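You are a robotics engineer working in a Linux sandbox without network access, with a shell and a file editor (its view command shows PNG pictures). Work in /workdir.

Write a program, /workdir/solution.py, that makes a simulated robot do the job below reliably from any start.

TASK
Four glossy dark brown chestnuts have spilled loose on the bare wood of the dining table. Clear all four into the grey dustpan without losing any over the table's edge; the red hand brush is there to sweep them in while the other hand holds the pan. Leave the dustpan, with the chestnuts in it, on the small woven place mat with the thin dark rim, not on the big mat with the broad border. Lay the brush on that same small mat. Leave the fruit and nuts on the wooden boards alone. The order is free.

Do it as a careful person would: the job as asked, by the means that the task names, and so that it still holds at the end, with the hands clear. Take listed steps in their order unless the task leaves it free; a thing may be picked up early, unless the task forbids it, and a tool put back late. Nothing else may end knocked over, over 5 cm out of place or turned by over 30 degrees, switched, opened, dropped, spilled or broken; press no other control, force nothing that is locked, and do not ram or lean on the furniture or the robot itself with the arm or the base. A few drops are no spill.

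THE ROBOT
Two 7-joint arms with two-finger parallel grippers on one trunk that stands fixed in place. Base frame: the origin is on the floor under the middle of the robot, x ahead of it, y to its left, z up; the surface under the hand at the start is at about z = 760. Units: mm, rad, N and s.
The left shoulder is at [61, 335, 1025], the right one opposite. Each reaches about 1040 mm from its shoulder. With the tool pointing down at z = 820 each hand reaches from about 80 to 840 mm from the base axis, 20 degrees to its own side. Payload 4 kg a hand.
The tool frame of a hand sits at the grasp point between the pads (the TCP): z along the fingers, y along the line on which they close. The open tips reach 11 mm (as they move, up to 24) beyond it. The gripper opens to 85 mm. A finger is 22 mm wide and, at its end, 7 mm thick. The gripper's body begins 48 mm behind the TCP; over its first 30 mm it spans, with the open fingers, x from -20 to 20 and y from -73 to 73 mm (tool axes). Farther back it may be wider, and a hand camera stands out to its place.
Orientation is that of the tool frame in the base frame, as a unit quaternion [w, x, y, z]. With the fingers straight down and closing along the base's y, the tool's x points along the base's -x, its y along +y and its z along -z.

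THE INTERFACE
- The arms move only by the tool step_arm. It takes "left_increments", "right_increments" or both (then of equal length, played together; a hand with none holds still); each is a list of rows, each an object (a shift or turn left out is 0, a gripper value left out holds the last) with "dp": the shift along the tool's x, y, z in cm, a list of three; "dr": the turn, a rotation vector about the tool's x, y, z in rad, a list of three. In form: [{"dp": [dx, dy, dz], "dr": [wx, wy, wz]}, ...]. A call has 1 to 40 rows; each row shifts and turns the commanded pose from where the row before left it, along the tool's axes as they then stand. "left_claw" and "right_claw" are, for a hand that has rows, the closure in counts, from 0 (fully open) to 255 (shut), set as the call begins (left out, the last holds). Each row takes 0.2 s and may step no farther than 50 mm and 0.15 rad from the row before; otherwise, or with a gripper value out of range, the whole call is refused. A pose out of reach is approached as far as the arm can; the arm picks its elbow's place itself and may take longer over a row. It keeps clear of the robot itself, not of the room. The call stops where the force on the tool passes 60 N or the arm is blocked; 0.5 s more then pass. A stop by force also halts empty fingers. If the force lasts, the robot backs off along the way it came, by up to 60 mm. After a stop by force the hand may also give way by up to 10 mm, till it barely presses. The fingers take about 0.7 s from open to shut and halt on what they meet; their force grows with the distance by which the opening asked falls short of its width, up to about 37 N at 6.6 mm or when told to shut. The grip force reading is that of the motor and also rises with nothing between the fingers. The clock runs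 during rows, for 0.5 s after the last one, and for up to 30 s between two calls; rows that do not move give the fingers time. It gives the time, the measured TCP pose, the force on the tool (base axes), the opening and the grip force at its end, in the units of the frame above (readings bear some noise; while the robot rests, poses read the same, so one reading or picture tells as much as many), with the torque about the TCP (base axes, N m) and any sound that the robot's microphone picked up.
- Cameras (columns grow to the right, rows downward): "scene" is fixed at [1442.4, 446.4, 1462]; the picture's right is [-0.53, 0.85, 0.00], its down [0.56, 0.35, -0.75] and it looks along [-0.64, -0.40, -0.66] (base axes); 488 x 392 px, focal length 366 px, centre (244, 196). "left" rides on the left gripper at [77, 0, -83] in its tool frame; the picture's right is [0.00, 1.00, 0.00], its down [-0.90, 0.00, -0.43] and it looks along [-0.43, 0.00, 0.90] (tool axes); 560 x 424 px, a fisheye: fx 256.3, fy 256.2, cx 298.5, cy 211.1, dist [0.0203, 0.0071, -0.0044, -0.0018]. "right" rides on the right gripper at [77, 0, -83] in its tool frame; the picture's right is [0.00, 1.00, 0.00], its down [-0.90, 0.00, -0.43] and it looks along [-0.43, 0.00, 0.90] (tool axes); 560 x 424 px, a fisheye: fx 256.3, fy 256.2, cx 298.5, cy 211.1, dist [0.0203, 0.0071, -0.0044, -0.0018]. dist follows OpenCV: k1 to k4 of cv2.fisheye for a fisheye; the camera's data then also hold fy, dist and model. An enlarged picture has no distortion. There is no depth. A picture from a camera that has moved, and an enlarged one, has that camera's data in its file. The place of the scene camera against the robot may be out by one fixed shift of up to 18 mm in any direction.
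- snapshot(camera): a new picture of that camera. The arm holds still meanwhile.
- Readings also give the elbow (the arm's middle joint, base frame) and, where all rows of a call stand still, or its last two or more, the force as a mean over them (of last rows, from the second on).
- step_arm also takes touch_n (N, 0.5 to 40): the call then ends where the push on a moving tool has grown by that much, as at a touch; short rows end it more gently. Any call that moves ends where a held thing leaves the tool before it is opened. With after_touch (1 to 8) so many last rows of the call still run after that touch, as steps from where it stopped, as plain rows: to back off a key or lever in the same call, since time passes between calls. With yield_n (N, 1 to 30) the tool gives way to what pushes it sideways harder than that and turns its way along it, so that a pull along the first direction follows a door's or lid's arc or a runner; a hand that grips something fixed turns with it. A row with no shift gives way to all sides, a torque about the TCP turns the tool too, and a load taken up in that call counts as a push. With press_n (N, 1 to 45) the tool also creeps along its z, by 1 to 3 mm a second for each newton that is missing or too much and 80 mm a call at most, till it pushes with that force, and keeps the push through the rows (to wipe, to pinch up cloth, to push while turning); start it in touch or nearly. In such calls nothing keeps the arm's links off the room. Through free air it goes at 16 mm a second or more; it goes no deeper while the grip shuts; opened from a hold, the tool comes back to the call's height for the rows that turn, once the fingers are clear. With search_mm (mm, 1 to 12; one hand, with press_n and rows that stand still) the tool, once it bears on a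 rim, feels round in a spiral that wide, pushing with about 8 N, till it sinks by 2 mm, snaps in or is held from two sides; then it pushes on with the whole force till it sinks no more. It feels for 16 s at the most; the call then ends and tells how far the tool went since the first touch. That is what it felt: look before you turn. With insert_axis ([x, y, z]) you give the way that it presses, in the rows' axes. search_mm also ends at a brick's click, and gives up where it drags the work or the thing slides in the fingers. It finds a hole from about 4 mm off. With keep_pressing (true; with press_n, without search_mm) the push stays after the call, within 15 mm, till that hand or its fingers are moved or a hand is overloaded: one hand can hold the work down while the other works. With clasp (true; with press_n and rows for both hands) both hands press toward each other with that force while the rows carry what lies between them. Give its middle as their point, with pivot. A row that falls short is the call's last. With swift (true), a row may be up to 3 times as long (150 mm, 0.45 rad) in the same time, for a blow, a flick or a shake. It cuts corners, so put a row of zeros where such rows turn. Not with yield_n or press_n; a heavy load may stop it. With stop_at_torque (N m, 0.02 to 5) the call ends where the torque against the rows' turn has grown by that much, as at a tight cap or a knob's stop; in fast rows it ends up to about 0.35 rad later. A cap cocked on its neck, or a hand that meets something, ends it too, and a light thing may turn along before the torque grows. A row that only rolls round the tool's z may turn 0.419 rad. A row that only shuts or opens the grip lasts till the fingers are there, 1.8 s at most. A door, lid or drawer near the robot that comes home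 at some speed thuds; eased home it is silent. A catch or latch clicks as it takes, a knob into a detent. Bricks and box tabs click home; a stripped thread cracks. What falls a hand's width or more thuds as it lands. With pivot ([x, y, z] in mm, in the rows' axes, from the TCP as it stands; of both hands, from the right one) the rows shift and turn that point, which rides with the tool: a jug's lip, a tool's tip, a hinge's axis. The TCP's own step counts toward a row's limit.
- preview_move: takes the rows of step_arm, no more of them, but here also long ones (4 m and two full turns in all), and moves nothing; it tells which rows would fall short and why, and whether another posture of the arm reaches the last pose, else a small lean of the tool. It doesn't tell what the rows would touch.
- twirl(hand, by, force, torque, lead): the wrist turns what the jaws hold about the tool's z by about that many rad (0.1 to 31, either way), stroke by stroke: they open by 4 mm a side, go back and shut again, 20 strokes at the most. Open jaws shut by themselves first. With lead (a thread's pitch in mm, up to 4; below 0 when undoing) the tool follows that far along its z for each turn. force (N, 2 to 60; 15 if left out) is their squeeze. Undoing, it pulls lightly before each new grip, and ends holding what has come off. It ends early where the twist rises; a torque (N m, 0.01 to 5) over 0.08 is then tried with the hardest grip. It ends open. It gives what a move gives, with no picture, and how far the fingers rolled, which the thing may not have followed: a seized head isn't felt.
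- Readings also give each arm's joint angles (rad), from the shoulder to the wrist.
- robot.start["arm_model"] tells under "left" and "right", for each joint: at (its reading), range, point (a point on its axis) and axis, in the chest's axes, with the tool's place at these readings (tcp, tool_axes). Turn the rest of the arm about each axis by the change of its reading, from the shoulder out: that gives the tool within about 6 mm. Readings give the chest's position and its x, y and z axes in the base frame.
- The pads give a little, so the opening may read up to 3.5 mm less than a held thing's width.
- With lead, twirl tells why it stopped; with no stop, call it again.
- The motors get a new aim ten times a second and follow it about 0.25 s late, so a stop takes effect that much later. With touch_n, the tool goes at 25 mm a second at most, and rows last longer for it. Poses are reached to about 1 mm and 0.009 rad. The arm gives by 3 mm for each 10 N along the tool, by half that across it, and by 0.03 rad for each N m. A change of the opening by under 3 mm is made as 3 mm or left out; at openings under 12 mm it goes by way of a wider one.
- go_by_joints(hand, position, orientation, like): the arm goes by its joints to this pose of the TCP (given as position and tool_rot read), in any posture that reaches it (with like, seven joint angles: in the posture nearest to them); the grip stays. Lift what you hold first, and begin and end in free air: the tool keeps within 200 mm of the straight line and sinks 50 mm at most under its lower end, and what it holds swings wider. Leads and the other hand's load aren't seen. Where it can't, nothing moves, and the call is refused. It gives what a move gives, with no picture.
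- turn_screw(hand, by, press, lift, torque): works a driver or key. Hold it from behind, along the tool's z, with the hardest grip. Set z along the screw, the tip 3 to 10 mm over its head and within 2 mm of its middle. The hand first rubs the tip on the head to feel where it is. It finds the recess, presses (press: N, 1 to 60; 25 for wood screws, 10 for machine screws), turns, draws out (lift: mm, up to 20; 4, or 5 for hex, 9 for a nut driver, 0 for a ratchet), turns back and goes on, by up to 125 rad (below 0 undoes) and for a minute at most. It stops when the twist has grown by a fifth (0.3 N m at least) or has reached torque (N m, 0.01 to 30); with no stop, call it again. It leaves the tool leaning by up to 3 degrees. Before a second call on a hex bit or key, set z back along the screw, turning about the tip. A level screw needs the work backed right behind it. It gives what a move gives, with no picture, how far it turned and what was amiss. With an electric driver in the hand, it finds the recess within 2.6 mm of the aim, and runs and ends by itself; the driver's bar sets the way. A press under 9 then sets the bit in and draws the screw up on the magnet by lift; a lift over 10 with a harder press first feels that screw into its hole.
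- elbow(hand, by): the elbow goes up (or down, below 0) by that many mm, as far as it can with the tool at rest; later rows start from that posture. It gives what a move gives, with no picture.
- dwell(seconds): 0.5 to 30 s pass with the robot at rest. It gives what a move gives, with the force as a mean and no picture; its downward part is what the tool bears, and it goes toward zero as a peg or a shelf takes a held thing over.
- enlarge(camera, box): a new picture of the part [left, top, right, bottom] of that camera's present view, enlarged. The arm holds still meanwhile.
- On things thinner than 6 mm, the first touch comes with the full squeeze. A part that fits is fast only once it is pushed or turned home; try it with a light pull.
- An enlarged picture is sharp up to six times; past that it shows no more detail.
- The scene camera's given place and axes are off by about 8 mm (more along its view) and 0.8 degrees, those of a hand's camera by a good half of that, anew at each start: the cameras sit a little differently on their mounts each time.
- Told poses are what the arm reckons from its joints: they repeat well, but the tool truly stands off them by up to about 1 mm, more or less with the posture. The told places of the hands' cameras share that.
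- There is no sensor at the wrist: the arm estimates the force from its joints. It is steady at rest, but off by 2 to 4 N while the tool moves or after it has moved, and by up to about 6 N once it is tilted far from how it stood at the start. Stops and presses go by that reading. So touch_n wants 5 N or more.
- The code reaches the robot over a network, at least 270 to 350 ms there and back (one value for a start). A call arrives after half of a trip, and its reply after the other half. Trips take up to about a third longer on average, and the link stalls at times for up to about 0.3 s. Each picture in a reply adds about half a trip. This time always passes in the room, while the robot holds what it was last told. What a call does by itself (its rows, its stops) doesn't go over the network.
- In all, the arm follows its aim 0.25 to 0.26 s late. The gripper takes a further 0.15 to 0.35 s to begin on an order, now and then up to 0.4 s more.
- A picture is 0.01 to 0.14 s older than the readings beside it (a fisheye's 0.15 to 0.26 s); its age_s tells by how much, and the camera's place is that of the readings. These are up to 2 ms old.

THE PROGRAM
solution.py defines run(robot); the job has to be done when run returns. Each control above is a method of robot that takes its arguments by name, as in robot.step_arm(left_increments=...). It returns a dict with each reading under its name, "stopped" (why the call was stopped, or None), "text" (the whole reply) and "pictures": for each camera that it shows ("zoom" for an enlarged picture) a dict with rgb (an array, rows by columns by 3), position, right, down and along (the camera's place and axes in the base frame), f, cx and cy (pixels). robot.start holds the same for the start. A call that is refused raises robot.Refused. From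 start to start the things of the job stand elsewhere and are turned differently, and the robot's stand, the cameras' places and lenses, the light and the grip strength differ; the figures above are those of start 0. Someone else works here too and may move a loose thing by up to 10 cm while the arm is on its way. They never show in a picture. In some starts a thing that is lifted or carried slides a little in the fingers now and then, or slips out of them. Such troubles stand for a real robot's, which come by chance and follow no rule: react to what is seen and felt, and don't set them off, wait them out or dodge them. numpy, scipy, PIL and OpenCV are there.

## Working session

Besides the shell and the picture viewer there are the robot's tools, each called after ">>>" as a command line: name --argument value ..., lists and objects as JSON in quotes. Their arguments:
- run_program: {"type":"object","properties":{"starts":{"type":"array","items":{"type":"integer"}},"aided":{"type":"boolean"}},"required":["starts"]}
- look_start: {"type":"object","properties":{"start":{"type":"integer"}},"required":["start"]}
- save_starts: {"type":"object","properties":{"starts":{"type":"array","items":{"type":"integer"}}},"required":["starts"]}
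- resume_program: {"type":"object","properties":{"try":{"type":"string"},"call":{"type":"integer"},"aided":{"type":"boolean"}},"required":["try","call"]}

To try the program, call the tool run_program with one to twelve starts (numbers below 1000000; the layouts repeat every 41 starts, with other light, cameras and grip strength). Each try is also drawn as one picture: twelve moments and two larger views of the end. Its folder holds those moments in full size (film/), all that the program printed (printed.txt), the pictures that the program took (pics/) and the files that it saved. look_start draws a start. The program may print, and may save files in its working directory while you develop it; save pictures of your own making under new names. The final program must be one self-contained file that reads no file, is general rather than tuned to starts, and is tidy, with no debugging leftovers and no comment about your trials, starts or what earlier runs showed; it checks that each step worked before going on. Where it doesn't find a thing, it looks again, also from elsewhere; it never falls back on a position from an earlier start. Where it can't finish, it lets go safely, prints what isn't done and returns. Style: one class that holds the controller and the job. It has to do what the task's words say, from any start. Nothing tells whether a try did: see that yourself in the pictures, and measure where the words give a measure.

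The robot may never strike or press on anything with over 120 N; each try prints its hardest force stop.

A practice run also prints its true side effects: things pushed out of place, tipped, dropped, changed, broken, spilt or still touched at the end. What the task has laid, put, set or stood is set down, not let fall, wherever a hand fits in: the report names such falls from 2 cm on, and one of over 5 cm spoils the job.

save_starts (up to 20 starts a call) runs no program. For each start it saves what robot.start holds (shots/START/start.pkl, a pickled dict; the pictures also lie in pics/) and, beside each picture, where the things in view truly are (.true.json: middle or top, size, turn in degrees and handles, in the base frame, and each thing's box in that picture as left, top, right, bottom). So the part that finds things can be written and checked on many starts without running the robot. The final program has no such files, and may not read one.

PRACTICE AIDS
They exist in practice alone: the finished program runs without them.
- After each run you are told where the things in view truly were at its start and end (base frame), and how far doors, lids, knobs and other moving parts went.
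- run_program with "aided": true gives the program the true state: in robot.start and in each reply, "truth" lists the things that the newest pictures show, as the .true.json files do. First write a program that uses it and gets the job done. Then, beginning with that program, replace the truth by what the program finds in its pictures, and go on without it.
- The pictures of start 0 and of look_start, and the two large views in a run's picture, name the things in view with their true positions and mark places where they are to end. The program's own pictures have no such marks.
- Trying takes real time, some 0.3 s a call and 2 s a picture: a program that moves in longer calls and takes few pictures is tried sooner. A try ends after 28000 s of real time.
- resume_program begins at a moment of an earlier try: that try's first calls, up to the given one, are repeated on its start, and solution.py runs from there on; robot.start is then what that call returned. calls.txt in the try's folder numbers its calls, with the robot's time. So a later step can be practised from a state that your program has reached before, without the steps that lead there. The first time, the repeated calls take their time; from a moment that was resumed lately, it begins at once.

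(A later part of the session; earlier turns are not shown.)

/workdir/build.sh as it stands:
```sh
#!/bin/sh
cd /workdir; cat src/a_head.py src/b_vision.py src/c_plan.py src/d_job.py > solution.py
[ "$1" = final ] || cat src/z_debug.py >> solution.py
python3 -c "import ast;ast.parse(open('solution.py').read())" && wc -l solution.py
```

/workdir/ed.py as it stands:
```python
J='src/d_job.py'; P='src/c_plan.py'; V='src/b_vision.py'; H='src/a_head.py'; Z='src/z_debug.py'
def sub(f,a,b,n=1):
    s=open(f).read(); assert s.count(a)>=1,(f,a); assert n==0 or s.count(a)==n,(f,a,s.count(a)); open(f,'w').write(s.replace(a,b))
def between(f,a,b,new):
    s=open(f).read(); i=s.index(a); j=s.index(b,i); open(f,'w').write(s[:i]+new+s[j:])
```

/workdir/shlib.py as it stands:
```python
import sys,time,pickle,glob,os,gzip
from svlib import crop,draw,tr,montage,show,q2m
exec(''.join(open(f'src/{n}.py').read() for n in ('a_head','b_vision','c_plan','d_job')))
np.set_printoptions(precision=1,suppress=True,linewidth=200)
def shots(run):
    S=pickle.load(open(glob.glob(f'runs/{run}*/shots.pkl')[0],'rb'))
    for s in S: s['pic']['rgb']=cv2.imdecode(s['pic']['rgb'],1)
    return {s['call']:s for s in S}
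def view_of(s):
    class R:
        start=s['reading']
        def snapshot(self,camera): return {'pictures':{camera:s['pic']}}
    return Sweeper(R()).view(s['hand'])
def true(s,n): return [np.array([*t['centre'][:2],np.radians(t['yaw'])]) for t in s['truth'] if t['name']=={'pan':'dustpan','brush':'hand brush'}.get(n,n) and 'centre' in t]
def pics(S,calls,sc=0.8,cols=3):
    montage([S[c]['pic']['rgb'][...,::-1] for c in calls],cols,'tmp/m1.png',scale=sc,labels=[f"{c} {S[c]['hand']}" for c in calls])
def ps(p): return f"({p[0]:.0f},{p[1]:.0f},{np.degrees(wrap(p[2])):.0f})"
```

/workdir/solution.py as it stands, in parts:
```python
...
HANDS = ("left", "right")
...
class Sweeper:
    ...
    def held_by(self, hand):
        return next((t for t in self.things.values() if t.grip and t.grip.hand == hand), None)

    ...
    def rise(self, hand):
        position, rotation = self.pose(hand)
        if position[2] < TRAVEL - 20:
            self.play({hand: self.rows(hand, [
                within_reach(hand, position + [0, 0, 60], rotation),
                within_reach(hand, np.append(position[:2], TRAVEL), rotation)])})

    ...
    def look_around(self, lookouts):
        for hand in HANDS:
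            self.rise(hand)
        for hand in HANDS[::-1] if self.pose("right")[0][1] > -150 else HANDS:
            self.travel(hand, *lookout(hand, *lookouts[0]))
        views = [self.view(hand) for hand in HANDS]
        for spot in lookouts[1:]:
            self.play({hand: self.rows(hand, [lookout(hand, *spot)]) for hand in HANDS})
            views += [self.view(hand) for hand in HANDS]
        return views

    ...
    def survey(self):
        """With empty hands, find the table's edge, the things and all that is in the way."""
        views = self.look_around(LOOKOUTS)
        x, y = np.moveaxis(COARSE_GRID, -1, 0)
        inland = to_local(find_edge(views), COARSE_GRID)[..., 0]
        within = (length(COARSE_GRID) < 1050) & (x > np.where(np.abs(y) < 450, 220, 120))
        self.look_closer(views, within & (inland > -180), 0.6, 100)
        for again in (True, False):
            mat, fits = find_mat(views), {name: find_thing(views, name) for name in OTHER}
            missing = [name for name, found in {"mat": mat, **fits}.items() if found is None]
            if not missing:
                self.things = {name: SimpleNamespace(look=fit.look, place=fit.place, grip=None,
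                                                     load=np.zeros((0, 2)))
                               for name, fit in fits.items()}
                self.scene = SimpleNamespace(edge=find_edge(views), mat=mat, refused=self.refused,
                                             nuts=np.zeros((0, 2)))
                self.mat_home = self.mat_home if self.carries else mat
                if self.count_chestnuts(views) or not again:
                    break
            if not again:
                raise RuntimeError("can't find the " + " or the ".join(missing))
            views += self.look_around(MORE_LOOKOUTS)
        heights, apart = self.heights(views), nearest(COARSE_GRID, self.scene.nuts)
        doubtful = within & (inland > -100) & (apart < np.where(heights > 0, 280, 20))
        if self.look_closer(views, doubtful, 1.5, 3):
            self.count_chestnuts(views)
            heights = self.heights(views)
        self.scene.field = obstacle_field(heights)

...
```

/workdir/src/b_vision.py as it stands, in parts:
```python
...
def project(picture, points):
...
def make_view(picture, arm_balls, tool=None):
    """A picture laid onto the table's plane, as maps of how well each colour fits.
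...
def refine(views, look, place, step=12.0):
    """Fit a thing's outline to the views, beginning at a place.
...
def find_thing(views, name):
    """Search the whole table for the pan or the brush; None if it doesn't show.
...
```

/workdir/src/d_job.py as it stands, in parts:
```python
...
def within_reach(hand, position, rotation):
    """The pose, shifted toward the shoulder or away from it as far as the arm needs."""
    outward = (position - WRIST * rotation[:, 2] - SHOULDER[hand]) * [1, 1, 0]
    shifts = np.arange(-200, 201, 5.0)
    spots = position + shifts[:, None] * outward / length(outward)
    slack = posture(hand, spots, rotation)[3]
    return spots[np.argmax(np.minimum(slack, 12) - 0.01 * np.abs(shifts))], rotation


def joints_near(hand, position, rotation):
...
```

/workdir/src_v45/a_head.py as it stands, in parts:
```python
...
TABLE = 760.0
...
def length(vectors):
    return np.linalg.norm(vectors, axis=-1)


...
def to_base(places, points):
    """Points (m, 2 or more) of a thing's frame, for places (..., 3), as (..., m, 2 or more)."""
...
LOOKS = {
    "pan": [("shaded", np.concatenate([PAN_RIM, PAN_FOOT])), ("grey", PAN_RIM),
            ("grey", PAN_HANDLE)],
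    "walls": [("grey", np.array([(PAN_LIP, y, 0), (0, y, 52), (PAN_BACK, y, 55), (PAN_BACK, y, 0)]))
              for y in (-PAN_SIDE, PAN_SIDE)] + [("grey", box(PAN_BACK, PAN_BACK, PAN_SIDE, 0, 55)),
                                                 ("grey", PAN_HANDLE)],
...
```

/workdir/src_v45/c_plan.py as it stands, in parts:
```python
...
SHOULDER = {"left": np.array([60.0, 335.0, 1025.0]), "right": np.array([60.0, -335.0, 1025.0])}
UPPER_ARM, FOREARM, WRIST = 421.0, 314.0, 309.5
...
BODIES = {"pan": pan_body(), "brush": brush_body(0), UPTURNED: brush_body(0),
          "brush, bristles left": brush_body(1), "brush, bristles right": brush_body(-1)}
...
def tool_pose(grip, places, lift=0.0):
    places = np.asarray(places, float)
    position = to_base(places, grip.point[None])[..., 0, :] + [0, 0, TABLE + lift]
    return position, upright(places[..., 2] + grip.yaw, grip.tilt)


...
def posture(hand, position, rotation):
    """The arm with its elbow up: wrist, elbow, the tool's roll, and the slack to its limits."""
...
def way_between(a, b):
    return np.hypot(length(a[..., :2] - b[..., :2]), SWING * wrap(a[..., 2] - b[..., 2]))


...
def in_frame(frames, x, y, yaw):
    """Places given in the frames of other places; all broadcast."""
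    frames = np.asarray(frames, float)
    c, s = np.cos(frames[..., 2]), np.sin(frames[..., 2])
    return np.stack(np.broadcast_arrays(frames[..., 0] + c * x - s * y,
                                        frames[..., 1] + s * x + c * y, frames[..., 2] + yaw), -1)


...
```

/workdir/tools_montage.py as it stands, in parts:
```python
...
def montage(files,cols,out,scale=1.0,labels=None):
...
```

```bash
cd /workdir && cat > tmp/x.py <<'E'
from ed import *
sub(J,'''                raise RuntimeError("can't find the " + " or the ".join(missing))
''','''                raise RuntimeError("the " + " and the ".join(missing) + " can't be found")
''')
sub(J,'''        for hand in HANDS:
            if not self.held_by(hand):
                self.rise(hand)

    def find_rest''','''        for hand in HANDS:
            with contextlib.suppress(RuntimeError, self.robot.Refused):
                if not self.held_by(hand):
                    self.rise(hand)

    def find_rest''')
E
python3 - < tmp/x.py; ./build.sh final; awk 'length>100{print FILENAME": "FNR}' solution.py; python3 -m pyflakes solution.py 2>&1 | head; python3 - <<'E'
import ast,re
s=open('solution.py').read(); t=ast.parse(s)
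names=[n.name for n in ast.walk(t) if isinstance(n,(ast.FunctionDef,ast.ClassDef))]+[x.id for n in t.body if isinstance(n,ast.Assign) for y in n.targets for x in ast.walk(y) if isinstance(x,ast.Name)]
print('unused',[n for n in names if len(re.findall(r'\b'+n+r'\b',s))<2])
for f in ast.walk(t):
    if isinstance(f,ast.FunctionDef):
        st={x.id for x in ast.walk(f) if isinstance(x,ast.Name) and isinstance(x.ctx,ast.Store)}|{a.arg for a in f.args.args}
        ld={x.id for x in ast.walk(f) if isinstance(x,ast.Name) and isinstance(x.ctx,ast.Load)}
        u=[x for x in st-ld if not x.startswith('_')]
        if u: print(f.name,u)
print([l.strip() for l in s.split('\n') if re.search(r'open\(|pickle|truth|print\(|trial|debug',l)])
print(sum(isinstance(n,ast.ClassDef) for n in ast.walk(t)),'class')
E
grep -n "#" solution.py | cut -c1-130; rm -rf src_v46; cp -r src src_v46; md5sum solution.py
```

```text
1859 solution.py
python3.13: No module named pyflakes
unused ['__init__']
held_pose ['self']
['trial = best + move * share', 'result = value(trial)', 'best, top, improved = trial, result, True', 'print("Done: the pan with the chestnuts and the brush are on the small mat.")', 'print(f"Looking again, as {trouble}.")', 'print("Not done: " + "; ".join(self.undone() or ["the end wasn\'t checked"]) + ".")']
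1 class
27:PAN_SAFE = 104.0       # a chestnut nearer to the lip than this is not yet in the pan
29:# The top view: a grid on the table's plane, rows along x and columns along y.
38:# ---------------------------------------------------------------- geometry
127:# What the cameras see of the things: convex parts, back to front, each with its colour.
153:# ---------------------------------------------------------------- vision
553:# ---------------------------------------------------------------- planning
558:SWING = 130.0          # mm of way that a turn of one rad counts for
559:REGRIP = 500.0         # mm of way that a change of grip counts for
560:HEAD = 60.0            # the middle of the bristles along the brush
561:BEHIND = 34.0          # from a chestnut's middle to the brush's face where that comes down
562:DEEP = 78.0            # how far into the pan the brush's face goes
563:DROOP = 7.0            # a held thing that touches down this much early has slid in the fingers
1281:# ---------------------------------------------------------------- the job
1283:TRAVEL = 1020.0        # height at which an empty hand goes from place to place
1284:LOW = 8.0              # how far a carried thing is lifted
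1285:HIGH = 32.0            # and how far over chestnuts and beyond the table
1286:STAGE = 60             # how far it goes over the mat between two looks
1287:OPENING = 40.0         # how much wider than a grip the fingers open
1332:    # ------------------------------------------------------------ arms
1439:    # ------------------------------------------------------------ looking
1569:    # ------------------------------------------------------------ handling
1694:    # ------------------------------------------------------------ sweeping
a5f4384893ab4f16c2d9bf7d387757af  solution.py
```

```bash
cd /workdir && sed -i 's/\btrial\b/probe/g' src/b_vision.py && ./build.sh final && rm -rf src_v46 && cp -r src src_v46 && cp solution.py tmp/final_v46.py && md5sum solution.py && ls runs | sed 's/.*start//' | sort -n | uniq | awk '$1>=24600' | tr '\n' ' '; cat chk.py
```

```text
1859 solution.py
2248576533b753adcb14b374fb5d614e  solution.py
24604 24607 24613 24620 24626 24631 24640 # usage: lines "start pan(x y yaw) mat(x y yaw) brush(x y yaw) nuts(x y)*4" from the true end report
from shlib import *
for l in sys.stdin:
    v=[float(a) for a in l.split()]
    if not v: continue
    pl=lambda k,d=0: np.array([v[k],v[k+1],np.radians(v[k+2]+d)])
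    sc=SimpleNamespace(mat=pl(4,-90)); n=to_local(pl(1),np.reshape(v[10:],(4,2)))
    print(int(v[0]),'pan in mat by',round(mat_margin(sc,'pan',pl(1))),'brush',round(mat_margin(sc,'brush',pl(7))),'| nuts behind lip by >=',round(PAN_LIP-n[:,0].max()),'inside walls by >=',round(PAN_SIDE-np.abs(n[:,1]).max()))
```

>>> run_program --starts '[24600,24608,24617,24622,24623,24629,24634,24638]'

```text
start 24600: the program ran to its end; ended at 487 s after 237 calls; force stops 0; side effects: none; picture: runs/049_start24600/film.png
truly, at the start (base frame, mm): chestnut middle [637.0, -153.0, 769.0], turned -53.0 degrees; dustpan top [905.0, -252.0, 765.0], turned -169.0 degrees; chestnut middle [587.0, -32.0, 770.0], turned 48.0 degrees; chestnut middle [716.0, -425.0, 769.0], turned 94.0 degrees; chestnut middle [668.0, -453.0, 769.0], turned 105.0 degrees; dustpan middle [942.0, -245.0, 792.0], turned -169.0 degrees; bamboo place mat middle [810.0, 230.0, 762.0], turned 90.0 degrees; hand brush middle [771.0, -20.0, 799.0], turned -180.0 degrees; torch spark button middle [827.0, -582.0, 908.0], slid to -0.0 (shut 0.0, open 4.0); torch gas valve middle [855.0, -581.0, 887.0], turned to 0.0 degrees (shut 0.0, open 90.0); cook's torch middle [838.0, -612.0, 832.0], turned 20.0 degrees
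truly, at the end (base frame, mm): chestnut middle [906.0, 224.0, 776.0], turned -22.0 degrees; dustpan top [900.0, 232.0, 768.0], turned 0.0 degrees; chestnut middle [934.0, 206.0, 777.0], turned 160.0 degrees; chestnut middle [927.0, 246.0, 777.0], turned -157.0 degrees; chestnut middle [887.0, 200.0, 776.0], turned -99.0 degrees; dustpan middle [862.0, 232.0, 795.0], turned 0.0 degrees; bamboo place mat middle [810.0, 230.0, 762.0], turned 90.0 degrees; hand brush middle [607.0, 240.0, 802.0], turned 90.0 degrees; tealight block middle [662.0, 685.0, 785.0], turned -57.0 degrees
truly, parts that move: torch spark button slides from 0 (shut) to 4 (open) mm: -0 at the start, -0 to -0 on the way, -0 at the end; torch gas valve turns from 0 (shut) to 90 (open) degrees: 0 at the start, 0 to 0 on the way, 0 at the end
Done: the pan with the chestnuts and the brush are on the small mat.

start 24608: the program ran to its end; ended at 476 s after 242 calls; force stops 0; side effects: none; picture: runs/049_start24608/film.png
truly, at the start (base frame, mm): chestnut middle [658.0, -168.0, 769.0], turned 89.0 degrees; dustpan top [950.0, -210.0, 765.0], turned 180.0 degrees; chestnut middle [640.0, -419.0, 770.0], turned 103.0 degrees; chestnut middle [778.0, -187.0, 769.0], turned -174.0 degrees; chestnut middle [780.0, -555.0, 769.0], turned 147.0 degrees; dustpan middle [988.0, -210.0, 792.0], turned 180.0 degrees; bamboo place mat middle [860.0, 230.0, 762.0], turned 90.0 degrees; hand brush middle [863.0, -18.0, 799.0], turned -168.0 degrees
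truly, at the end (base frame, mm): chestnut middle [952.0, 242.0, 776.0], turned 149.0 degrees; dustpan top [967.0, 222.0, 768.0], turned 0.0 degrees; chestnut middle [967.0, 184.0, 777.0], turned -132.0 degrees; chestnut middle [977.0, 222.0, 777.0], turned -100.0 degrees; chestnut middle [1002.0, 199.0, 777.0], turned -72.0 degrees; dustpan middle [929.0, 222.0, 795.0], turned 0.0 degrees; bamboo place mat middle [860.0, 230.0, 762.0], turned 90.0 degrees; hand brush middle [660.0, 206.0, 802.0], turned 75.0 degrees; tealight block middle [712.0, 685.0, 785.0], turned -57.0 degrees
truly, parts that move: torch spark button slides from 0 (shut) to 4 (open) mm: -0 at the start, -0 to -0 on the way, -0 at the end; torch gas valve turns from 0 (shut) to 90 (open) degrees: 0 at the start, 0 to 0 on the way, 0 at the end
Done: the pan with the chestnuts and the brush are on the small mat.

start 24617: the program ran to its end; ended at 726 s after 355 calls; force stops 0; side effects: none; picture: runs/049_start24617/film.png
truly, at the start (base frame, mm): chestnut middle [265.0, -457.0, 769.0], turned 13.0 degrees; dustpan top [613.0, -842.0, 765.0], turned 114.0 degrees; chestnut middle [505.0, -605.0, 770.0], turned 175.0 degrees; chestnut middle [262.0, -636.0, 769.0], turned 44.0 degrees; chestnut middle [300.0, -827.0, 769.0], turned 142.0 degrees; dustpan middle [629.0, -876.0, 792.0], turned 114.0 degrees; bamboo place mat middle [771.0, -374.0, 762.0], turned 45.0 degrees; hand brush middle [373.0, -470.0, 799.0], turned 57.0 degrees
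truly, at the end (base frame, mm): chestnut middle [265.0, -457.0, 769.0], turned 13.0 degrees; dustpan top [502.0, -487.0, 767.0], turned -90.0 degrees; chestnut middle [505.0, -501.0, 776.0], turned 168.0 degrees; chestnut middle [262.0, -636.0, 769.0], turned 44.0 degrees; chestnut middle [488.0, -530.0, 775.0], turned 166.0 degrees; dustpan middle [501.0, -450.0, 794.0], turned -90.0 degrees; bamboo place mat middle [771.0, -374.0, 762.0], turned 45.0 degrees; hand brush middle [83.0, -717.0, 790.0], turned 93.0 degrees
truly, parts that move: torch spark button slides from 0 (shut) to 4 (open) mm: -0 at the start, -0 to -0 on the way, -0 at the end; torch gas valve turns from 0 (shut) to 90 (open) degrees: 0 at the start, 0 to 0 on the way, 0 at the end; nut cracker lever turns from 0 (shut) to 90 (open) degrees: 0 at the start, 0 to 0 on the way, 0 at the end
Looking again, as the fingers missed the brush.
Looking again, as there is no room to turn the brush over.
Looking again, as there is no room to turn the brush over.
Looking again, as there is no room to turn the brush over.
Looking again, as there is no room to turn the brush over.
Looking again, as there is no room to turn the brush over.
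Looking again, as there is no room to turn the brush over.
Not done: the pan isn't on the small mat; the brush isn't on the small mat; 2 of the chestnuts not in the pan.

start 24622: the program ran to its end; ended at 626 s after 317 calls; force stops 0; side effects: none; picture: runs/049_start24622/film.png
truly, at the start (base frame, mm): chestnut middle [544.0, 323.0, 769.0], turned 144.0 degrees; dustpan top [774.0, 676.0, 765.0], turned -144.0 degrees; chestnut middle [431.0, 397.0, 770.0], turned 60.0 degrees; chestnut middle [764.0, 146.0, 769.0], turned -176.0 degrees; chestnut middle [710.0, 317.0, 769.0], turned -103.0 degrees; dustpan middle [805.0, 699.0, 792.0], turned -144.0 degrees; bamboo place mat middle [410.0, 806.0, 762.0], turned 135.0 degrees; hand brush middle [420.0, 508.0, 799.0], turned 48.0 degrees
truly, at the end (base frame, mm): chestnut middle [505.0, 895.0, 777.0], turned -139.0 degrees; dustpan top [496.0, 875.0, 768.0], turned 45.0 degrees; chestnut middle [530.0, 875.0, 777.0], turned 123.0 degrees; chestnut middle [507.0, 854.0, 776.0], turned -54.0 degrees; chestnut middle [493.0, 829.0, 776.0], turned -13.0 degrees; dustpan middle [469.0, 848.0, 795.0], turned 45.0 degrees; bamboo place mat middle [410.0, 806.0, 762.0], turned 135.0 degrees; hand brush middle [266.0, 666.0, 802.0], turned 135.0 degrees
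truly, parts that move: torch spark button slides from 0 (shut) to 4 (open) mm: -0 at the start, -0 to -0 on the way, -0 at the end; torch gas valve turns from 0 (shut) to 90 (open) degrees: 0 at the start, 0 to 0 on the way, 0 at the end
Done: the pan with the chestnuts and the brush are on the small mat.

start 24623: the program ran to its end; ended at 866 s after 420 calls; force stops 0; side effects: none; picture: runs/049_start24623/film.png
truly, at the start (base frame, mm): chestnut middle [641.0, -330.0, 769.0], turned -149.0 degrees; dustpan top [912.0, -293.0, 765.0], turned 91.0 degrees; chestnut middle [615.0, -92.0, 770.0], turned 156.0 degrees; chestnut middle [681.0, -239.0, 769.0], turned 66.0 degrees; chestnut middle [716.0, -100.0, 769.0], turned -42.0 degrees; dustpan middle [913.0, -331.0, 792.0], turned 91.0 degrees; bamboo place mat middle [860.0, 230.0, 762.0], turned 90.0 degrees; hand brush middle [821.0, -20.0, 799.0], turned -180.0 degrees
truly, at the end (base frame, mm): chestnut middle [949.0, 206.0, 777.0], turned -80.0 degrees; dustpan top [927.0, 249.0, 768.0], turned -14.0 degrees; chestnut middle [966.0, 275.0, 777.0], turned -124.0 degrees; chestnut middle [920.0, 215.0, 777.0], turned 145.0 degrees; chestnut middle [957.0, 240.0, 777.0], turned 57.0 degrees; dustpan middle [890.0, 258.0, 795.0], turned -14.0 degrees; bamboo place mat middle [860.0, 230.0, 762.0], turned 90.0 degrees; hand brush middle [639.0, 219.0, 802.0], turned 90.0 degrees; tealight block middle [712.0, 685.0, 785.0], turned -57.0 degrees
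truly, parts that move: torch spark button slides from 0 (shut) to 4 (open) mm: -0 at the start, -0 to -0 on the way, -0 at the end; torch gas valve turns from 0 (shut) to 90 (open) degrees: 0 at the start, 0 to 0 on the way, 0 at the end
Looking again, as the brush has slid in the fingers or is on something.
Done: the pan with the chestnuts and the brush are on the small mat.

start 24629: the program ran to its end; ended at 438 s after 230 calls; force stops 0; side effects: none; picture: runs/049_start24629/film.png
truly, at the start (base frame, mm): chestnut middle [568.0, -333.0, 769.0], turned 149.0 degrees; dustpan top [900.0, -210.0, 765.0], turned 180.0 degrees; chestnut middle [632.0, -215.0, 770.0], turned -145.0 degrees; chestnut middle [511.0, -299.0, 769.0], turned 159.0 degrees; chestnut middle [712.0, -444.0, 769.0], turned 93.0 degrees; dustpan middle [938.0, -210.0, 792.0], turned 180.0 degrees; bamboo place mat middle [810.0, 230.0, 762.0], turned 90.0 degrees; hand brush middle [726.0, -28.0, 799.0], turned 2.0 degrees
truly, at the end (base frame, mm): chestnut middle [945.0, 230.0, 777.0], turned -114.0 degrees; dustpan top [913.0, 212.0, 768.0], turned 0.0 degrees; chestnut middle [910.0, 227.0, 777.0], turned -127.0 degrees; chestnut middle [946.0, 172.0, 777.0], turned -110.0 degrees; chestnut middle [921.0, 196.0, 777.0], turned -149.0 degrees; dustpan middle [875.0, 212.0, 795.0], turned 0.0 degrees; bamboo place mat middle [810.0, 230.0, 762.0], turned 90.0 degrees; hand brush middle [615.0, 227.0, 802.0], turned 90.0 degrees; tealight block middle [662.0, 685.0, 785.0], turned -57.0 degrees
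truly, parts that move: torch spark button slides from 0 (shut) to 4 (open) mm: -0 at the start, -0 to -0 on the way, -0 at the end; torch gas valve turns from 0 (shut) to 90 (open) degrees: 0 at the start, 0 to 0 on the way, 0 at the end
Done: the pan with the chestnuts and the brush are on the small mat.

start 24634: the program ran to its end; ended at 694 s after 350 calls; force stops 0; side effects: none; picture: runs/049_start24634/film.png
truly, at the start (base frame, mm): chestnut middle [631.0, -285.0, 769.0], turned 106.0 degrees; dustpan top [909.0, -237.0, 765.0], turned 12.0 degrees; chestnut middle [578.0, -385.0, 770.0], turned -9.0 degrees; chestnut middle [528.0, -169.0, 769.0], turned 99.0 degrees; chestnut middle [696.0, -443.0, 769.0], turned 117.0 degrees; dustpan middle [872.0, -245.0, 792.0], turned 12.0 degrees; bamboo place mat middle [810.0, 230.0, 762.0], turned 90.0 degrees; hand brush middle [780.0, -27.0, 799.0], turned -12.0 degrees
truly, at the end (base frame, mm): chestnut middle [872.0, 169.0, 776.0], turned -106.0 degrees; dustpan top [889.0, 204.0, 768.0], turned 0.0 degrees; chestnut middle [903.0, 177.0, 777.0], turned 78.0 degrees; chestnut middle [934.0, 179.0, 777.0], turned 159.0 degrees; chestnut middle [927.0, 209.0, 777.0], turned -154.0 degrees; dustpan middle [851.0, 204.0, 795.0], turned 0.0 degrees; bamboo place mat middle [810.0, 230.0, 762.0], turned 90.0 degrees; hand brush middle [607.0, 215.0, 802.0], turned 90.0 degrees; tealight block middle [662.0, 685.0, 785.0], turned -57.0 degrees
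truly, parts that move: torch spark button slides from 0 (shut) to 4 (open) mm: -0 at the start, -0 to -0 on the way, -0 at the end; torch gas valve turns from 0 (shut) to 90 (open) degrees: 0 at the start, 0 to 0 on the way, 0 at the end
Looking again, as the pan has slid in the fingers or is on something.
Looking again, as the pan slipped out of the fingers.
Done: the pan with the chestnuts and the brush are on the small mat.

start 24638: the program ran to its end; ended at 629 s after 308 calls; force stops 0; side effects: none; picture: runs/049_start24638/film.png
truly, at the start (base frame, mm): chestnut middle [616.0, -129.0, 769.0], turned -168.0 degrees; dustpan top [900.0, -210.0, 765.0], turned 180.0 degrees; chestnut middle [516.0, -170.0, 770.0], turned 126.0 degrees; chestnut middle [648.0, -471.0, 769.0], turned 28.0 degrees; chestnut middle [512.0, -418.0, 769.0], turned 16.0 degrees; dustpan middle [938.0, -210.0, 792.0], turned 180.0 degrees; bamboo place mat middle [810.0, 230.0, 762.0], turned 90.0 degrees; hand brush middle [798.0, -21.0, 799.0], turned 177.0 degrees
truly, at the end (base frame, mm): chestnut middle [951.0, 179.0, 777.0], turned -86.0 degrees; dustpan top [917.0, 198.0, 768.0], turned -1.0 degrees; chestnut middle [956.0, 146.0, 777.0], turned -63.0 degrees; chestnut middle [924.0, 162.0, 777.0], turned 99.0 degrees; chestnut middle [961.0, 210.0, 777.0], turned 55.0 degrees; dustpan middle [879.0, 199.0, 795.0], turned -1.0 degrees; bamboo place mat middle [810.0, 230.0, 762.0], turned 90.0 degrees; hand brush middle [630.0, 236.0, 802.0], turned 75.0 degrees; tealight block middle [662.0, 685.0, 785.0], turned -57.0 degrees
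truly, parts that move: torch gas valve turns from 0 (shut) to 90 (open) degrees: 0 at the start, 0 to 0 on the way, 0 at the end; torch spark button slides from 0 (shut) to 4 (open) mm: -0 at the start, -0 to -0 on the way, -0 at the end
Done: the pan with the chestnuts and the brush are on the small mat.
```

View /workdir/runs/049_start24617/film.png

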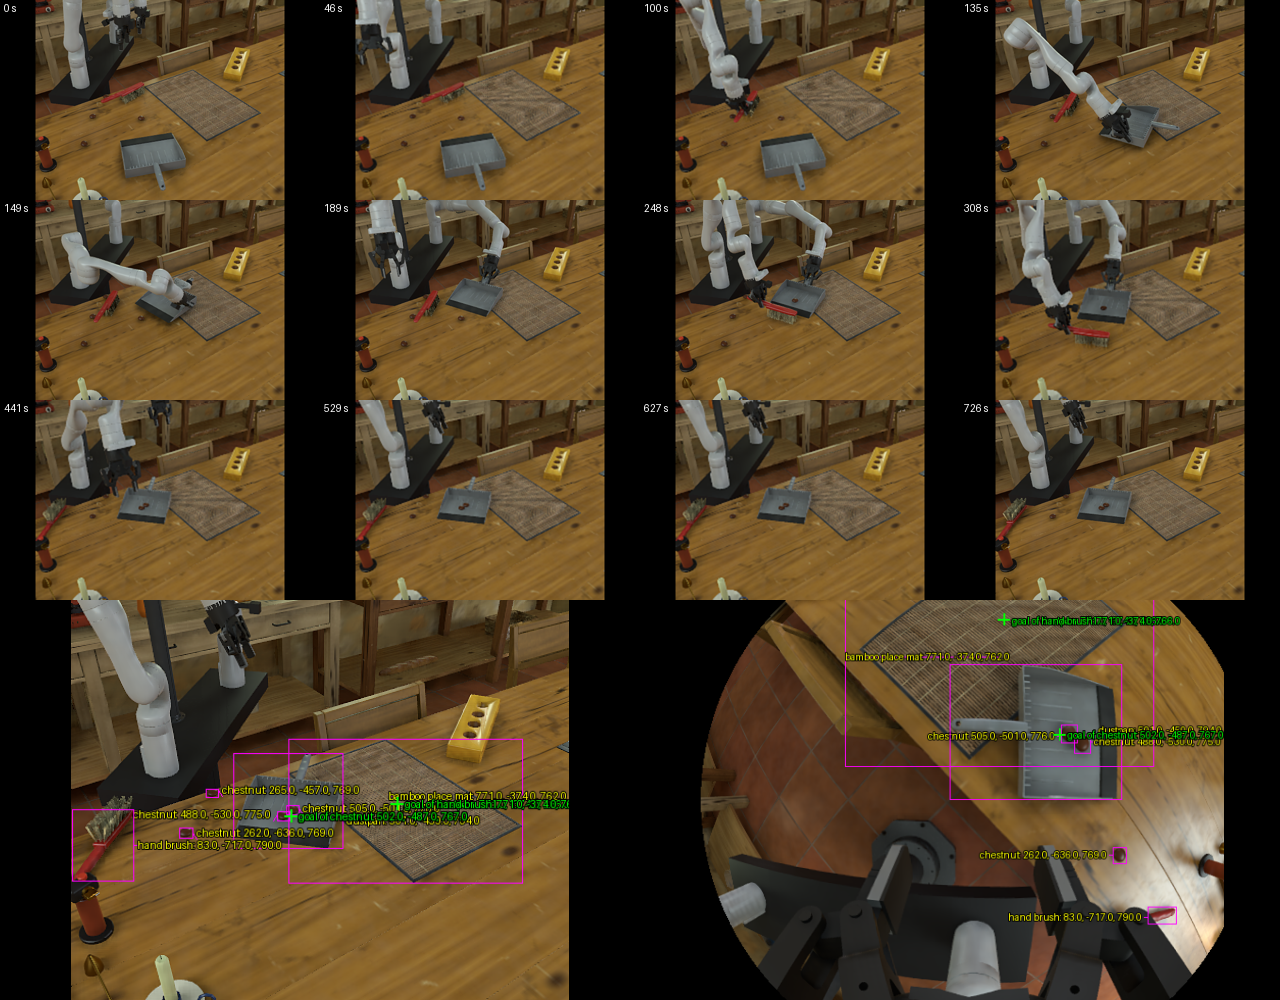

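```bash
cd /workdir; ls runs/049_start24617 runs/049_start24617/film; ls runs/049_start24617/pics | grep png | tr '\n' ' ' | cut -c1-2500; echo; sed -n 1,5p runs/049_start24617/calls.txt | cut -c1-300; wc -l runs/049_start24617/calls.txt
```

```text
runs/049_start24617:
calls.txt
film
film.png
pics
printed.txt
solution.py

runs/049_start24617/film:
00_0s.png
01_46s.png
02_100s.png
03_135s.png
04_149s.png
05_189s.png
06_248s.png
07_308s.png
08_441s.png
09_529s.png
10_627s.png
11_726s.png
000_left.png 000_right.png 000_scene.png 005_left.png 006_right.png 008_left.png 009_right.png 012_left.png 013_right.png 016_left.png 017_right.png 019_left.png 020_right.png 023_left.png 024_right.png 028_right.png 031_right.png 033_right.png 038_right.png 044_right.png 059_right.png 064_right.png 067_scene.png 070_scene.png 072_scene.png 074_scene.png 076_scene.png 078_scene.png 080_scene.png 082_scene.png 084_scene.png 086_scene.png 088_scene.png 100_left.png 105_left.png 107_scene.png 110_scene.png 117_right.png 122_right.png 129_left.png 130_right.png 135_scene.png 138_scene.png 139_left.png 140_right.png 149_scene.png 152_scene.png 154_scene.png 157_left.png 158_right.png 167_left.png 168_right.png 175_left.png 176_right.png 185_left.png 186_right.png 199_right.png 204_right.png 217_right.png 229_left.png 230_right.png 232_left.png 233_right.png 236_left.png 237_right.png 239_left.png 240_right.png 242_left.png 243_right.png 245_left.png 246_right.png 249_right.png 252_right.png 254_right.png 257_left.png 258_right.png 260_left.png 261_right.png 263_left.png 264_right.png 266_left.png 267_right.png 270_left.png 271_right.png 273_left.png 274_right.png 277_right.png 279_right.png 281_right.png 285_left.png 286_right.png 288_left.png 289_right.png 291_left.png 292_right.png 294_left.png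 295_right.png 297_left.png 298_right.png 300_left.png 301_right.png 305_right.png 307_right.png 309_right.png 312_left.png 313_right.png 315_left.png 316_right.png 318_left.png 319_right.png 322_left.png 323_right.png 325_left.png 326_right.png 328_left.png 329_right.png 332_right.png 334_right.png 336_right.png 340_left.png 341_right.png 343_left.png 344_right.png 346_left.png 347_right.png 349_left.png 350_right.png 352_left.png 353_right.png 355_left.png 356_right.png 362_right.png 364_right.png 366_right.png 369_left.png 370_right.png 372_left.png 373_right.png 375_left.png 376_right.png 378_left.png 379_right.png 382_left.png 383_right.png 385_left.png 386_right.png 389_right.png 391_right.png 393_right.png 

1 7.3 s go_by_joints
2 15.7 s go_by_joints
3 16.0 s snapshot
4 16.5 s snapshot
5 20.0 s step_arm
354 runs/049_start24617/calls.txt
```

```bash
cd /workdir && sed -n 170,215p runs/049_start24617/calls.txt | tr '\n' ';'; echo; cat runs/049_start24617/pics/217_right.json; python3 -c "
from shlib import *
n=['186_right','199_right','204_right','217_right','233_right','249_right']
montage([cv2.imread(f'runs/049_start24617/pics/{x}.png') for x in n],3,'tmp/m1.png',scale=0.8,labels=n)
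"
```

```text
170 355.9 s go_by_joints;171 357.3 s step_arm;172 359.7 s step_arm;173 360.0 s snapshot;174 361.9 s step_arm;175 365.3 s step_arm;176 367.9 s step_arm;177 368.2 s snapshot;178 368.8 s preview_move;179 370.0 s step_arm;180 374.2 s step_arm;181 375.6 s step_arm;182 377.4 s step_arm;183 379.6 s step_arm;184 381.8 s step_arm;185 384.0 s step_arm;186 395.7 s go_by_joints;187 397.1 s step_arm;188 399.3 s step_arm;189 399.6 s snapshot;190 401.6 s step_arm;191 408.2 s step_arm;192 410.8 s step_arm;193 413.4 s step_arm;194 415.4 s step_arm;195 417.8 s step_arm;196 420.0 s step_arm;197 422.6 s step_arm;198 425.8 s go_by_joints;199 434.6 s go_by_joints;200 434.8 s snapshot;201 435.3 s snapshot;202 438.1 s step_arm;203 438.4 s snapshot;204 438.9 s snapshot;205 441.4 s step_arm;206 441.7 s snapshot;207 442.2 s snapshot;208 446.1 s step_arm;209 446.4 s snapshot;210 446.9 s snapshot;211 450.3 s step_arm;212 450.7 s snapshot;213 451.1 s snapshot;214 454.5 s step_arm;215 454.8 s snapshot;
{"position": [172.6, -800.6, 1080.3], "right": [0.9648, -0.263, -0.0007], "down": [-0.2602, -0.955, 0.142], "along": [-0.038, -0.1368, -0.9899], "f": 256.3, "cx": 298.5, "cy": 211.1, "fy": 256.2, "dist": [0.0203, 0.0071, -0.0044, -0.0018], "model": "fisheye", "age_s": 0.262}
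```

View /workdir/tmp/m1.png

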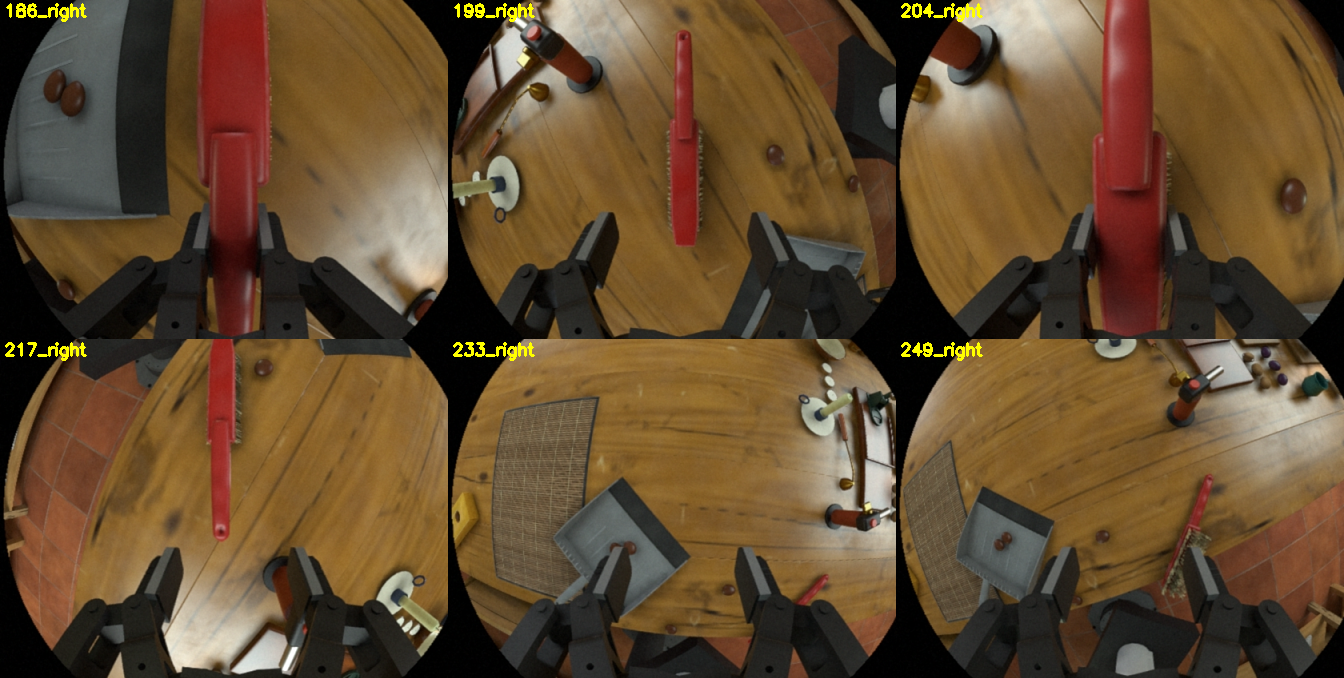

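```bash
cd /workdir && cat > tmp/r1.py <<'E'
from shlib import *
import json
def load(n,run='049_start24617'):
    p=json.load(open(f'runs/{run}/pics/{n}.json')); p={k:np.array(v) if isinstance(v,list) else v for k,v in p.items()}
    p['rgb']=cv2.imread(f'runs/{run}/pics/{n}.png')[...,::-1]
    C=np.array([p['right'],p['down'],p['along']]).T; T=np.array([[0,1,0],[-.9,0,-.43],[-.43,0,.9]]).T/.9975
    R=C@np.linalg.inv(T); R=Rotation.from_matrix(R).as_matrix(); return p,p['position']-R@[77,0,-83],R
for n in ('199_right','204_right','217_right'):
    p,pos,R=load(n); print(n,pos,'yaw',np.degrees(np.arctan2(R[0,1],-R[1,1])),'tilt',np.arccos(-R[2,2]))
v=make_view(p,[],(pos,R,62))
g=pos+110*R[:,2]-[0,0,50]; yaw=np.arctan2(R[0,1],-R[1,1]); print('grasp',g)
exp=in_frame([*g[:2],yaw],49,0,0); f=refine([v],'brush',exp); print(ps(exp),ps(f.place),f.quality,way_between(exp,f.place))
f2=find_thing([v],'brush'); print(f2.look,ps(f2.place),f2.quality,f2.total,f.total)
im=np.ascontiguousarray(p['rgb'][...,::-1])
for pl,look,col in ((exp,'brush',(255,0,0)),(f.place,'brush',(0,255,0)),(f2.place,f2.look,(0,255,255))):
    for _,pts in LOOKS[look]:
        u,w=project(p,to_base(pl,pts)+[0,0,TABLE]); cv2.polylines(im,[cv2.convexHull(np.int32(np.column_stack([u,w])))],True,col)
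cv2.imwrite('tmp/m1.png',cv2.resize(im,None,fx=2,fy=2))
E
python3 - < tmp/r1.py
```

```text
199_right [ 344.7 -756.5  969. ] yaw -165.25766859537927 tilt 0.39895417675628686
204_right [ 309.2 -769.5  817.2] yaw -164.7202814332212 tilt 0.3974494523808715
217_right [ 159.7 -847.6  978.1] yaw 74.75265252301324 tilt 0.30324087722112447
grasp [ 168.3 -815.9  823.1]
(181,-769,75) (169,-728,75) 0.968141638253648 42.69312005464111
brush (169,-728,75) 0.9711997385724355 1618.050537109375 1619.5350341796875
```

View /workdir/tmp/m1.png

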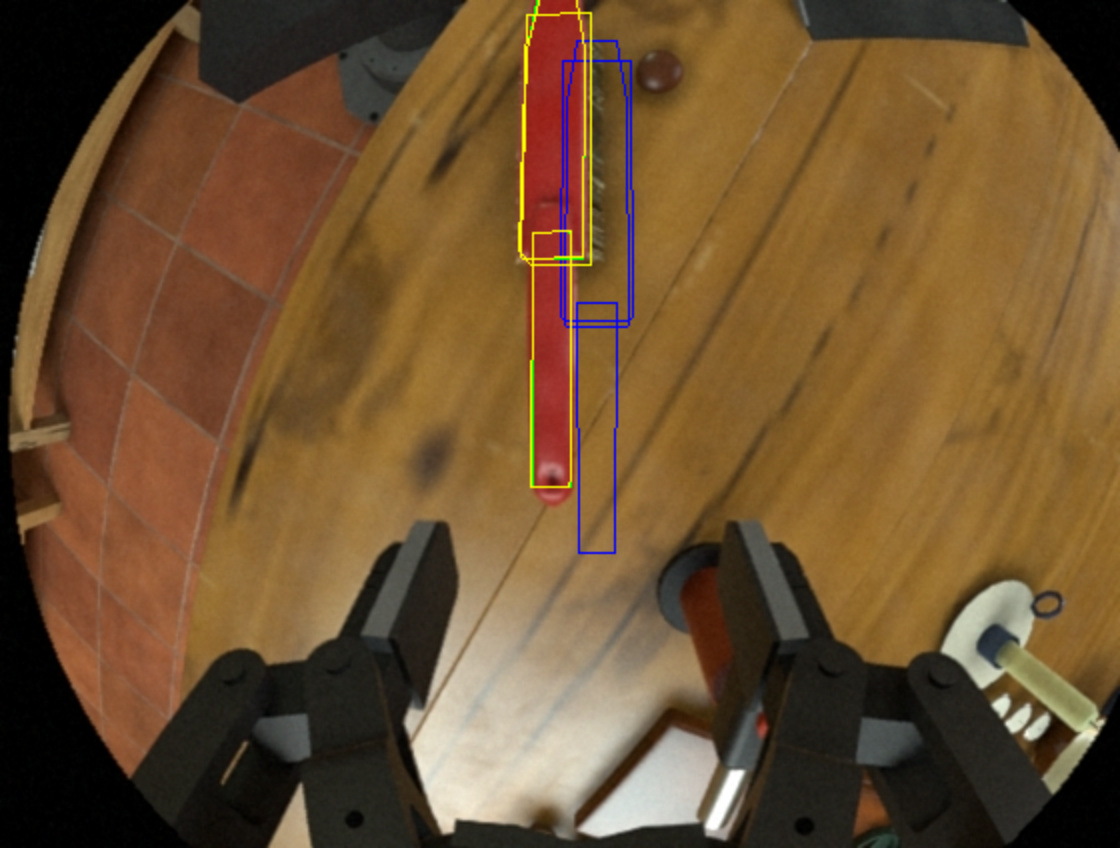

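```bash
cd /workdir && python3 - <<'E'
from shlib import *
g=[g for g in BODIES['brush'].grips if g.hand=='right' and g.tilt==0.3][0]
P=np.array([169,-728,np.radians(75)]); pos,R=tool_pose(g,P)
print(pos)
for dz in (0,20,40,55,100,160):
    p=pos+[0,0,dz]; w,e,roll,sl=posture('right',p,R); f=(w-e)/length(w-e)
    print(dz,'slack',sl,'far',length(w-SHOULDER['right']),'wx',w[0],'straight %.2f'%(f@R[:,2]),'roll %.2f'%roll,'shift',within_reach('right',p,R)[0]-p)
E
grep -h "take" runs/04[2-8]*/log.txt | python3 -c "
import sys,re
from shlib import *
out=[]
for l in sys.stdin:
    m=re.search(r'take (\w+):(\w)\((-?\d+), (-?\d+)\)(.)([\d.]+)\((-?\d+),(-?\d+),(-?\d+)\)',l)
    if not m: continue
    n,h,x,y,s,t=m.groups()[:6]; P=np.array([float(v) for v in m.groups()[6:]])*[1,1,np.pi/180]
    G=[g for L in BODIES for g in BODIES[L].grips if g.name==n and g.hand[0]==h and int(g.point[0])==int(x) and int(g.point[1])==int(y) and g.tilt==float(t) and ('+' if abs(g.yaw)<.1 else '-' if g.yaw>3 else '>')==s]
    if not G: continue
    pos,R=tool_pose(G[0],P); p=pos+[0,0,55]; d=within_reach(G[0].hand,p,R)[0]-p
    out.append((length(d),d@R[:,1],posture(G[0].hand,pos,R)[3],posture(G[0].hand,p,R)[3],l.strip()))
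print(len(out),sum(o[0]>1 for o in out))
for o in sorted(out,key=lambda o:-o[0])[:24]: print('%.0f side %.0f slack %.0f %.0f'%o[:4],o[4])
"
```

```text
[ 156.3 -775.3  822. ]
0 slack 2.748989360835985 far 541.6327401271903 wx 132.64537003288265 straight 0.42 roll 2.69 shift [  21.8 -158.5    0. ]
20 slack 3.501248746464025 far 545.4109376544108 wx 132.64537003288265 straight 0.38 roll 2.68 shift [  20.4 -148.6    0. ]
40 slack 4.300113744461065 far 549.891040705737 wx 132.64537003288265 straight 0.34 roll 2.68 shift [  19.1 -138.7    0. ]
55 slack 4.9315912515075055 far 553.7015946789116 wx 132.64537003288265 straight 0.30 roll 2.68 shift [  17.7 -128.8    0. ]
100 slack 7.009491000920676 far 567.3635112117835 wx 132.64537003288265 straight 0.19 roll 2.66 shift [ 13.6 -99.1   0. ]
160 slack 10.29785344053673 far 590.4426738140533 wx 132.64537003288265 straight 0.04 roll 2.65 shift [  5.4 -39.6   0. ]
273 12
15 side -3 slack 10 1 [505 c216] take brush:l(-49, 0)+0.3(724,-196,-30)
15 side -1 slack 0 1 [947 c430] take pan:l(-85, 0)+0.95(1004,-154,-26)
15 side 12 slack -0 1 [687 c317] take pan:r(-85, 0)+0.95(1005,-152,-27)
10 side -0 slack 1 2 [861 c394] take pan:l(-85, 0)+0.95(1003,-154,-26)
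10 side 0 slack 11 7 [766 c342] take brush:r(-54, 0)+0.7(899,150,30)
5 side 3 slack 10 8 [1258 c571] take pan:l(-85, 0)+0.75(848,-240,-61)
5 side 3 slack 11 8 [847 c385] take pan:l(-85, 0)+0.75(702,-392,-75)
5 side -5 slack 13 10 [290 c119] take pan:r(-85, 0)+0.75(805,-303,75)
5 side 4 slack 7 8 [772 c358] take pan:r(-85, 0)+0.95(1003,-153,-26)
5 side -3 slack 8 11 [90 c33] take pan:l(45, -121)-1.0(941,-213,-180)
5 side -3 slack 8 12 [94 c33] take pan:l(45, -121)-1.0(942,-211,-180)
5 side 4 slack 17 10 [382 c162] take pan:l(-85, 0)+0.35(782,-68,-75)
0 side 0 slack 146 134 [64 c20] take brush:r(-49, 0)+0.3(656,16,0)
0 side 0 slack 199 196 [103 c37] take pan:r(-85, 0)+0.75(875,-216,12)
0 side 0 slack 91 83 [141 c54] take pan:l(-85, 0)+0.35(775,-75,-30)
0 side 0 slack 66 85 [170 c67] take brush:r(-49, 0)+0.3(528,-355,-16)
0 side 0 slack 77 74 [62 c20] take brush:r(30, 0)-0.8(877,-35,175)
0 side 0 slack 38 36 [98 c36] take pan:r(20, -121)-0.75(937,-214,180)
0 side 0 slack 78 75 [144 c53] take pan:l(-85, 0)+0.75(706,113,-90)
0 side 0 slack 77 67 [162 c61] take brush:r(-49, 0)+0.3(600,-250,-120)
0 side 0 slack 88 78 [60 c20] take brush:r(-46, 0)-0.4(678,3,-172)
0 side 0 slack 25 23 [97 c36] take pan:r(20, 121)-0.75(991,-247,-179)
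0 side 0 slack 34 31 [142 c53] take pan:l(-85, 0)+0.75(676,99,-105)
0 side 0 slack 146 135 [178 c68] take brush:r(-49, 0)+0.3(675,-274,-60)
```

```bash
cd /workdir && cat > tmp/x.py <<'E'
from ed import *
sub(J,'''    slack = posture(hand, spots, rotation)[3]
    return spots[np.argmax(np.minimum(slack, 12) - 0.01 * np.abs(shifts))], rotation
''','''    slack = posture(hand, spots, rotation)[3]
    merit = np.minimum(slack, 12) + 10 * np.minimum(slack + 5, 0) - 0.25 * np.abs(shifts)
    return spots[merit.argmax()], rotation
''')
E
python3 - < tmp/x.py; python3 - <<'E'
from shlib import *
def old(hand, position, rotation):
    outward = (position - WRIST * rotation[:, 2] - SHOULDER[hand]) * [1, 1, 0]
    shifts = np.arange(-200, 201, 5.0)
    spots = position + shifts[:, None] * outward / length(outward)
    slack = posture(hand, spots, rotation)[3]
    return spots[np.argmax(np.minimum(slack, 12) - 0.01 * np.abs(shifts))], rotation
rng=np.random.default_rng(0); G=BODIES['brush'].grips+BODIES['pan'].grips; rows=[]
while len(rows)<1500:
    g=G[rng.integers(len(G))]; P=np.array([rng.uniform(100,1100),rng.uniform(-900,900),rng.uniform(-3.14,3.14)])
    if length(P[:2])<480: continue
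    pos,R=tool_pose(g,P); s=posture(g.hand,pos,R)[3]
    if not -3<s<25: continue
    r=[]
    for f in (old,within_reach):
        for p in (pos+[0,0,55],np.append(pos[:2],1020)):
            q=f(g.hand,p,R)[0]; r+=[abs((q-p)@R[:,1]),posture(g.hand,q,R)[3]]
    rows.append(r)
rows=np.array(rows); print('side55 slack55 sideT slackT | new'); print(np.percentile(rows,[0,1,10,50,90,99,100],axis=0))
print((rows[:,0]>20).mean(),(rows[:,4]>20).mean())
g=[g for g in BODIES['brush'].grips if g.hand=='right' and g.tilt==0.3][0]
pos,R=tool_pose(g,np.array([169,-728,np.radians(75)])); print(within_reach('right',pos+[0,0,55],R)[0]-pos)
E
python3 -c "
import pickle,glob
s=pickle.load(open(glob.glob('/workdir/shots/*/start.pkl')[0],'rb'))
print([j['range'] for j in s['arm_model']['right']['joints']] if 'joints' in s['arm_model']['right'] else s['arm_model']['right'])"
```

```text
side55 slack55 sideT slackT | new
[[  0.   -2.8   0.   -2.8   0.   -2.9   0.   -2.9]
 [  0.    1.6   0.    1.1   0.   -0.1   0.   -0.2]
 [  0.   12.1   0.   12.1   0.    9.9   0.   10.9]
 [  3.5  14.8  28.9  14.3   0.   13.9  25.1  12.9]
 [ 19.2  24.1  66.8  75.   14.5  24.1  64.2  75. ]
 [ 80.8  41.9  93.8 129.9  23.5  41.9  88.4 129.9]
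 [185.   46.9 185.  140.2  25.   46.9  93.4 140.2]]
0.07666666666666666 0.020666666666666667
[ 0.  0. 55.]
{'at': [0.50597, 0.45291, 0.90042, 1.5331, -0.35971, 1.33204, -2.70858], 'range': [[-3.05433, 3.05433], [-2.19911, 2.19911], [-3.05433, 3.05433], [0.03491, 2.53073], [-3.05433, 3.05433], [-2.04204, 2.04204], [-3.05433, 3.05433]], 'point': [[60.0, -330.0, -128.4], [62.6, -334.7, 0.0], [146.2, -295.7, 189.2], [228.8, -245.4, 376.1], [414.7, -324.4, 324.4], [508.2, -367.3, 299.2], [508.0, -367.2, 131.7]], 'axis': [[0.0, 0.0, 1.0], [-0.4847, 0.8747, 0.0], [-0.3828, -0.2121, -0.8992], [0.3151, 0.8849, -0.3429], [-0.8823, 0.4063, 0.2378], [0.4181, 0.9084, -0.001], [0.0016, 0.0004, 1.0]], 'slides': [False, False, False, False, False, False, False], 'tcp': [507.8, -367.3, -10.3], 'tool_axes': [[-1.0, -0.0017, 0.0016], [-0.0017, 1.0, -0.0004], [-0.0016, -0.0004, -1.0]]}
```

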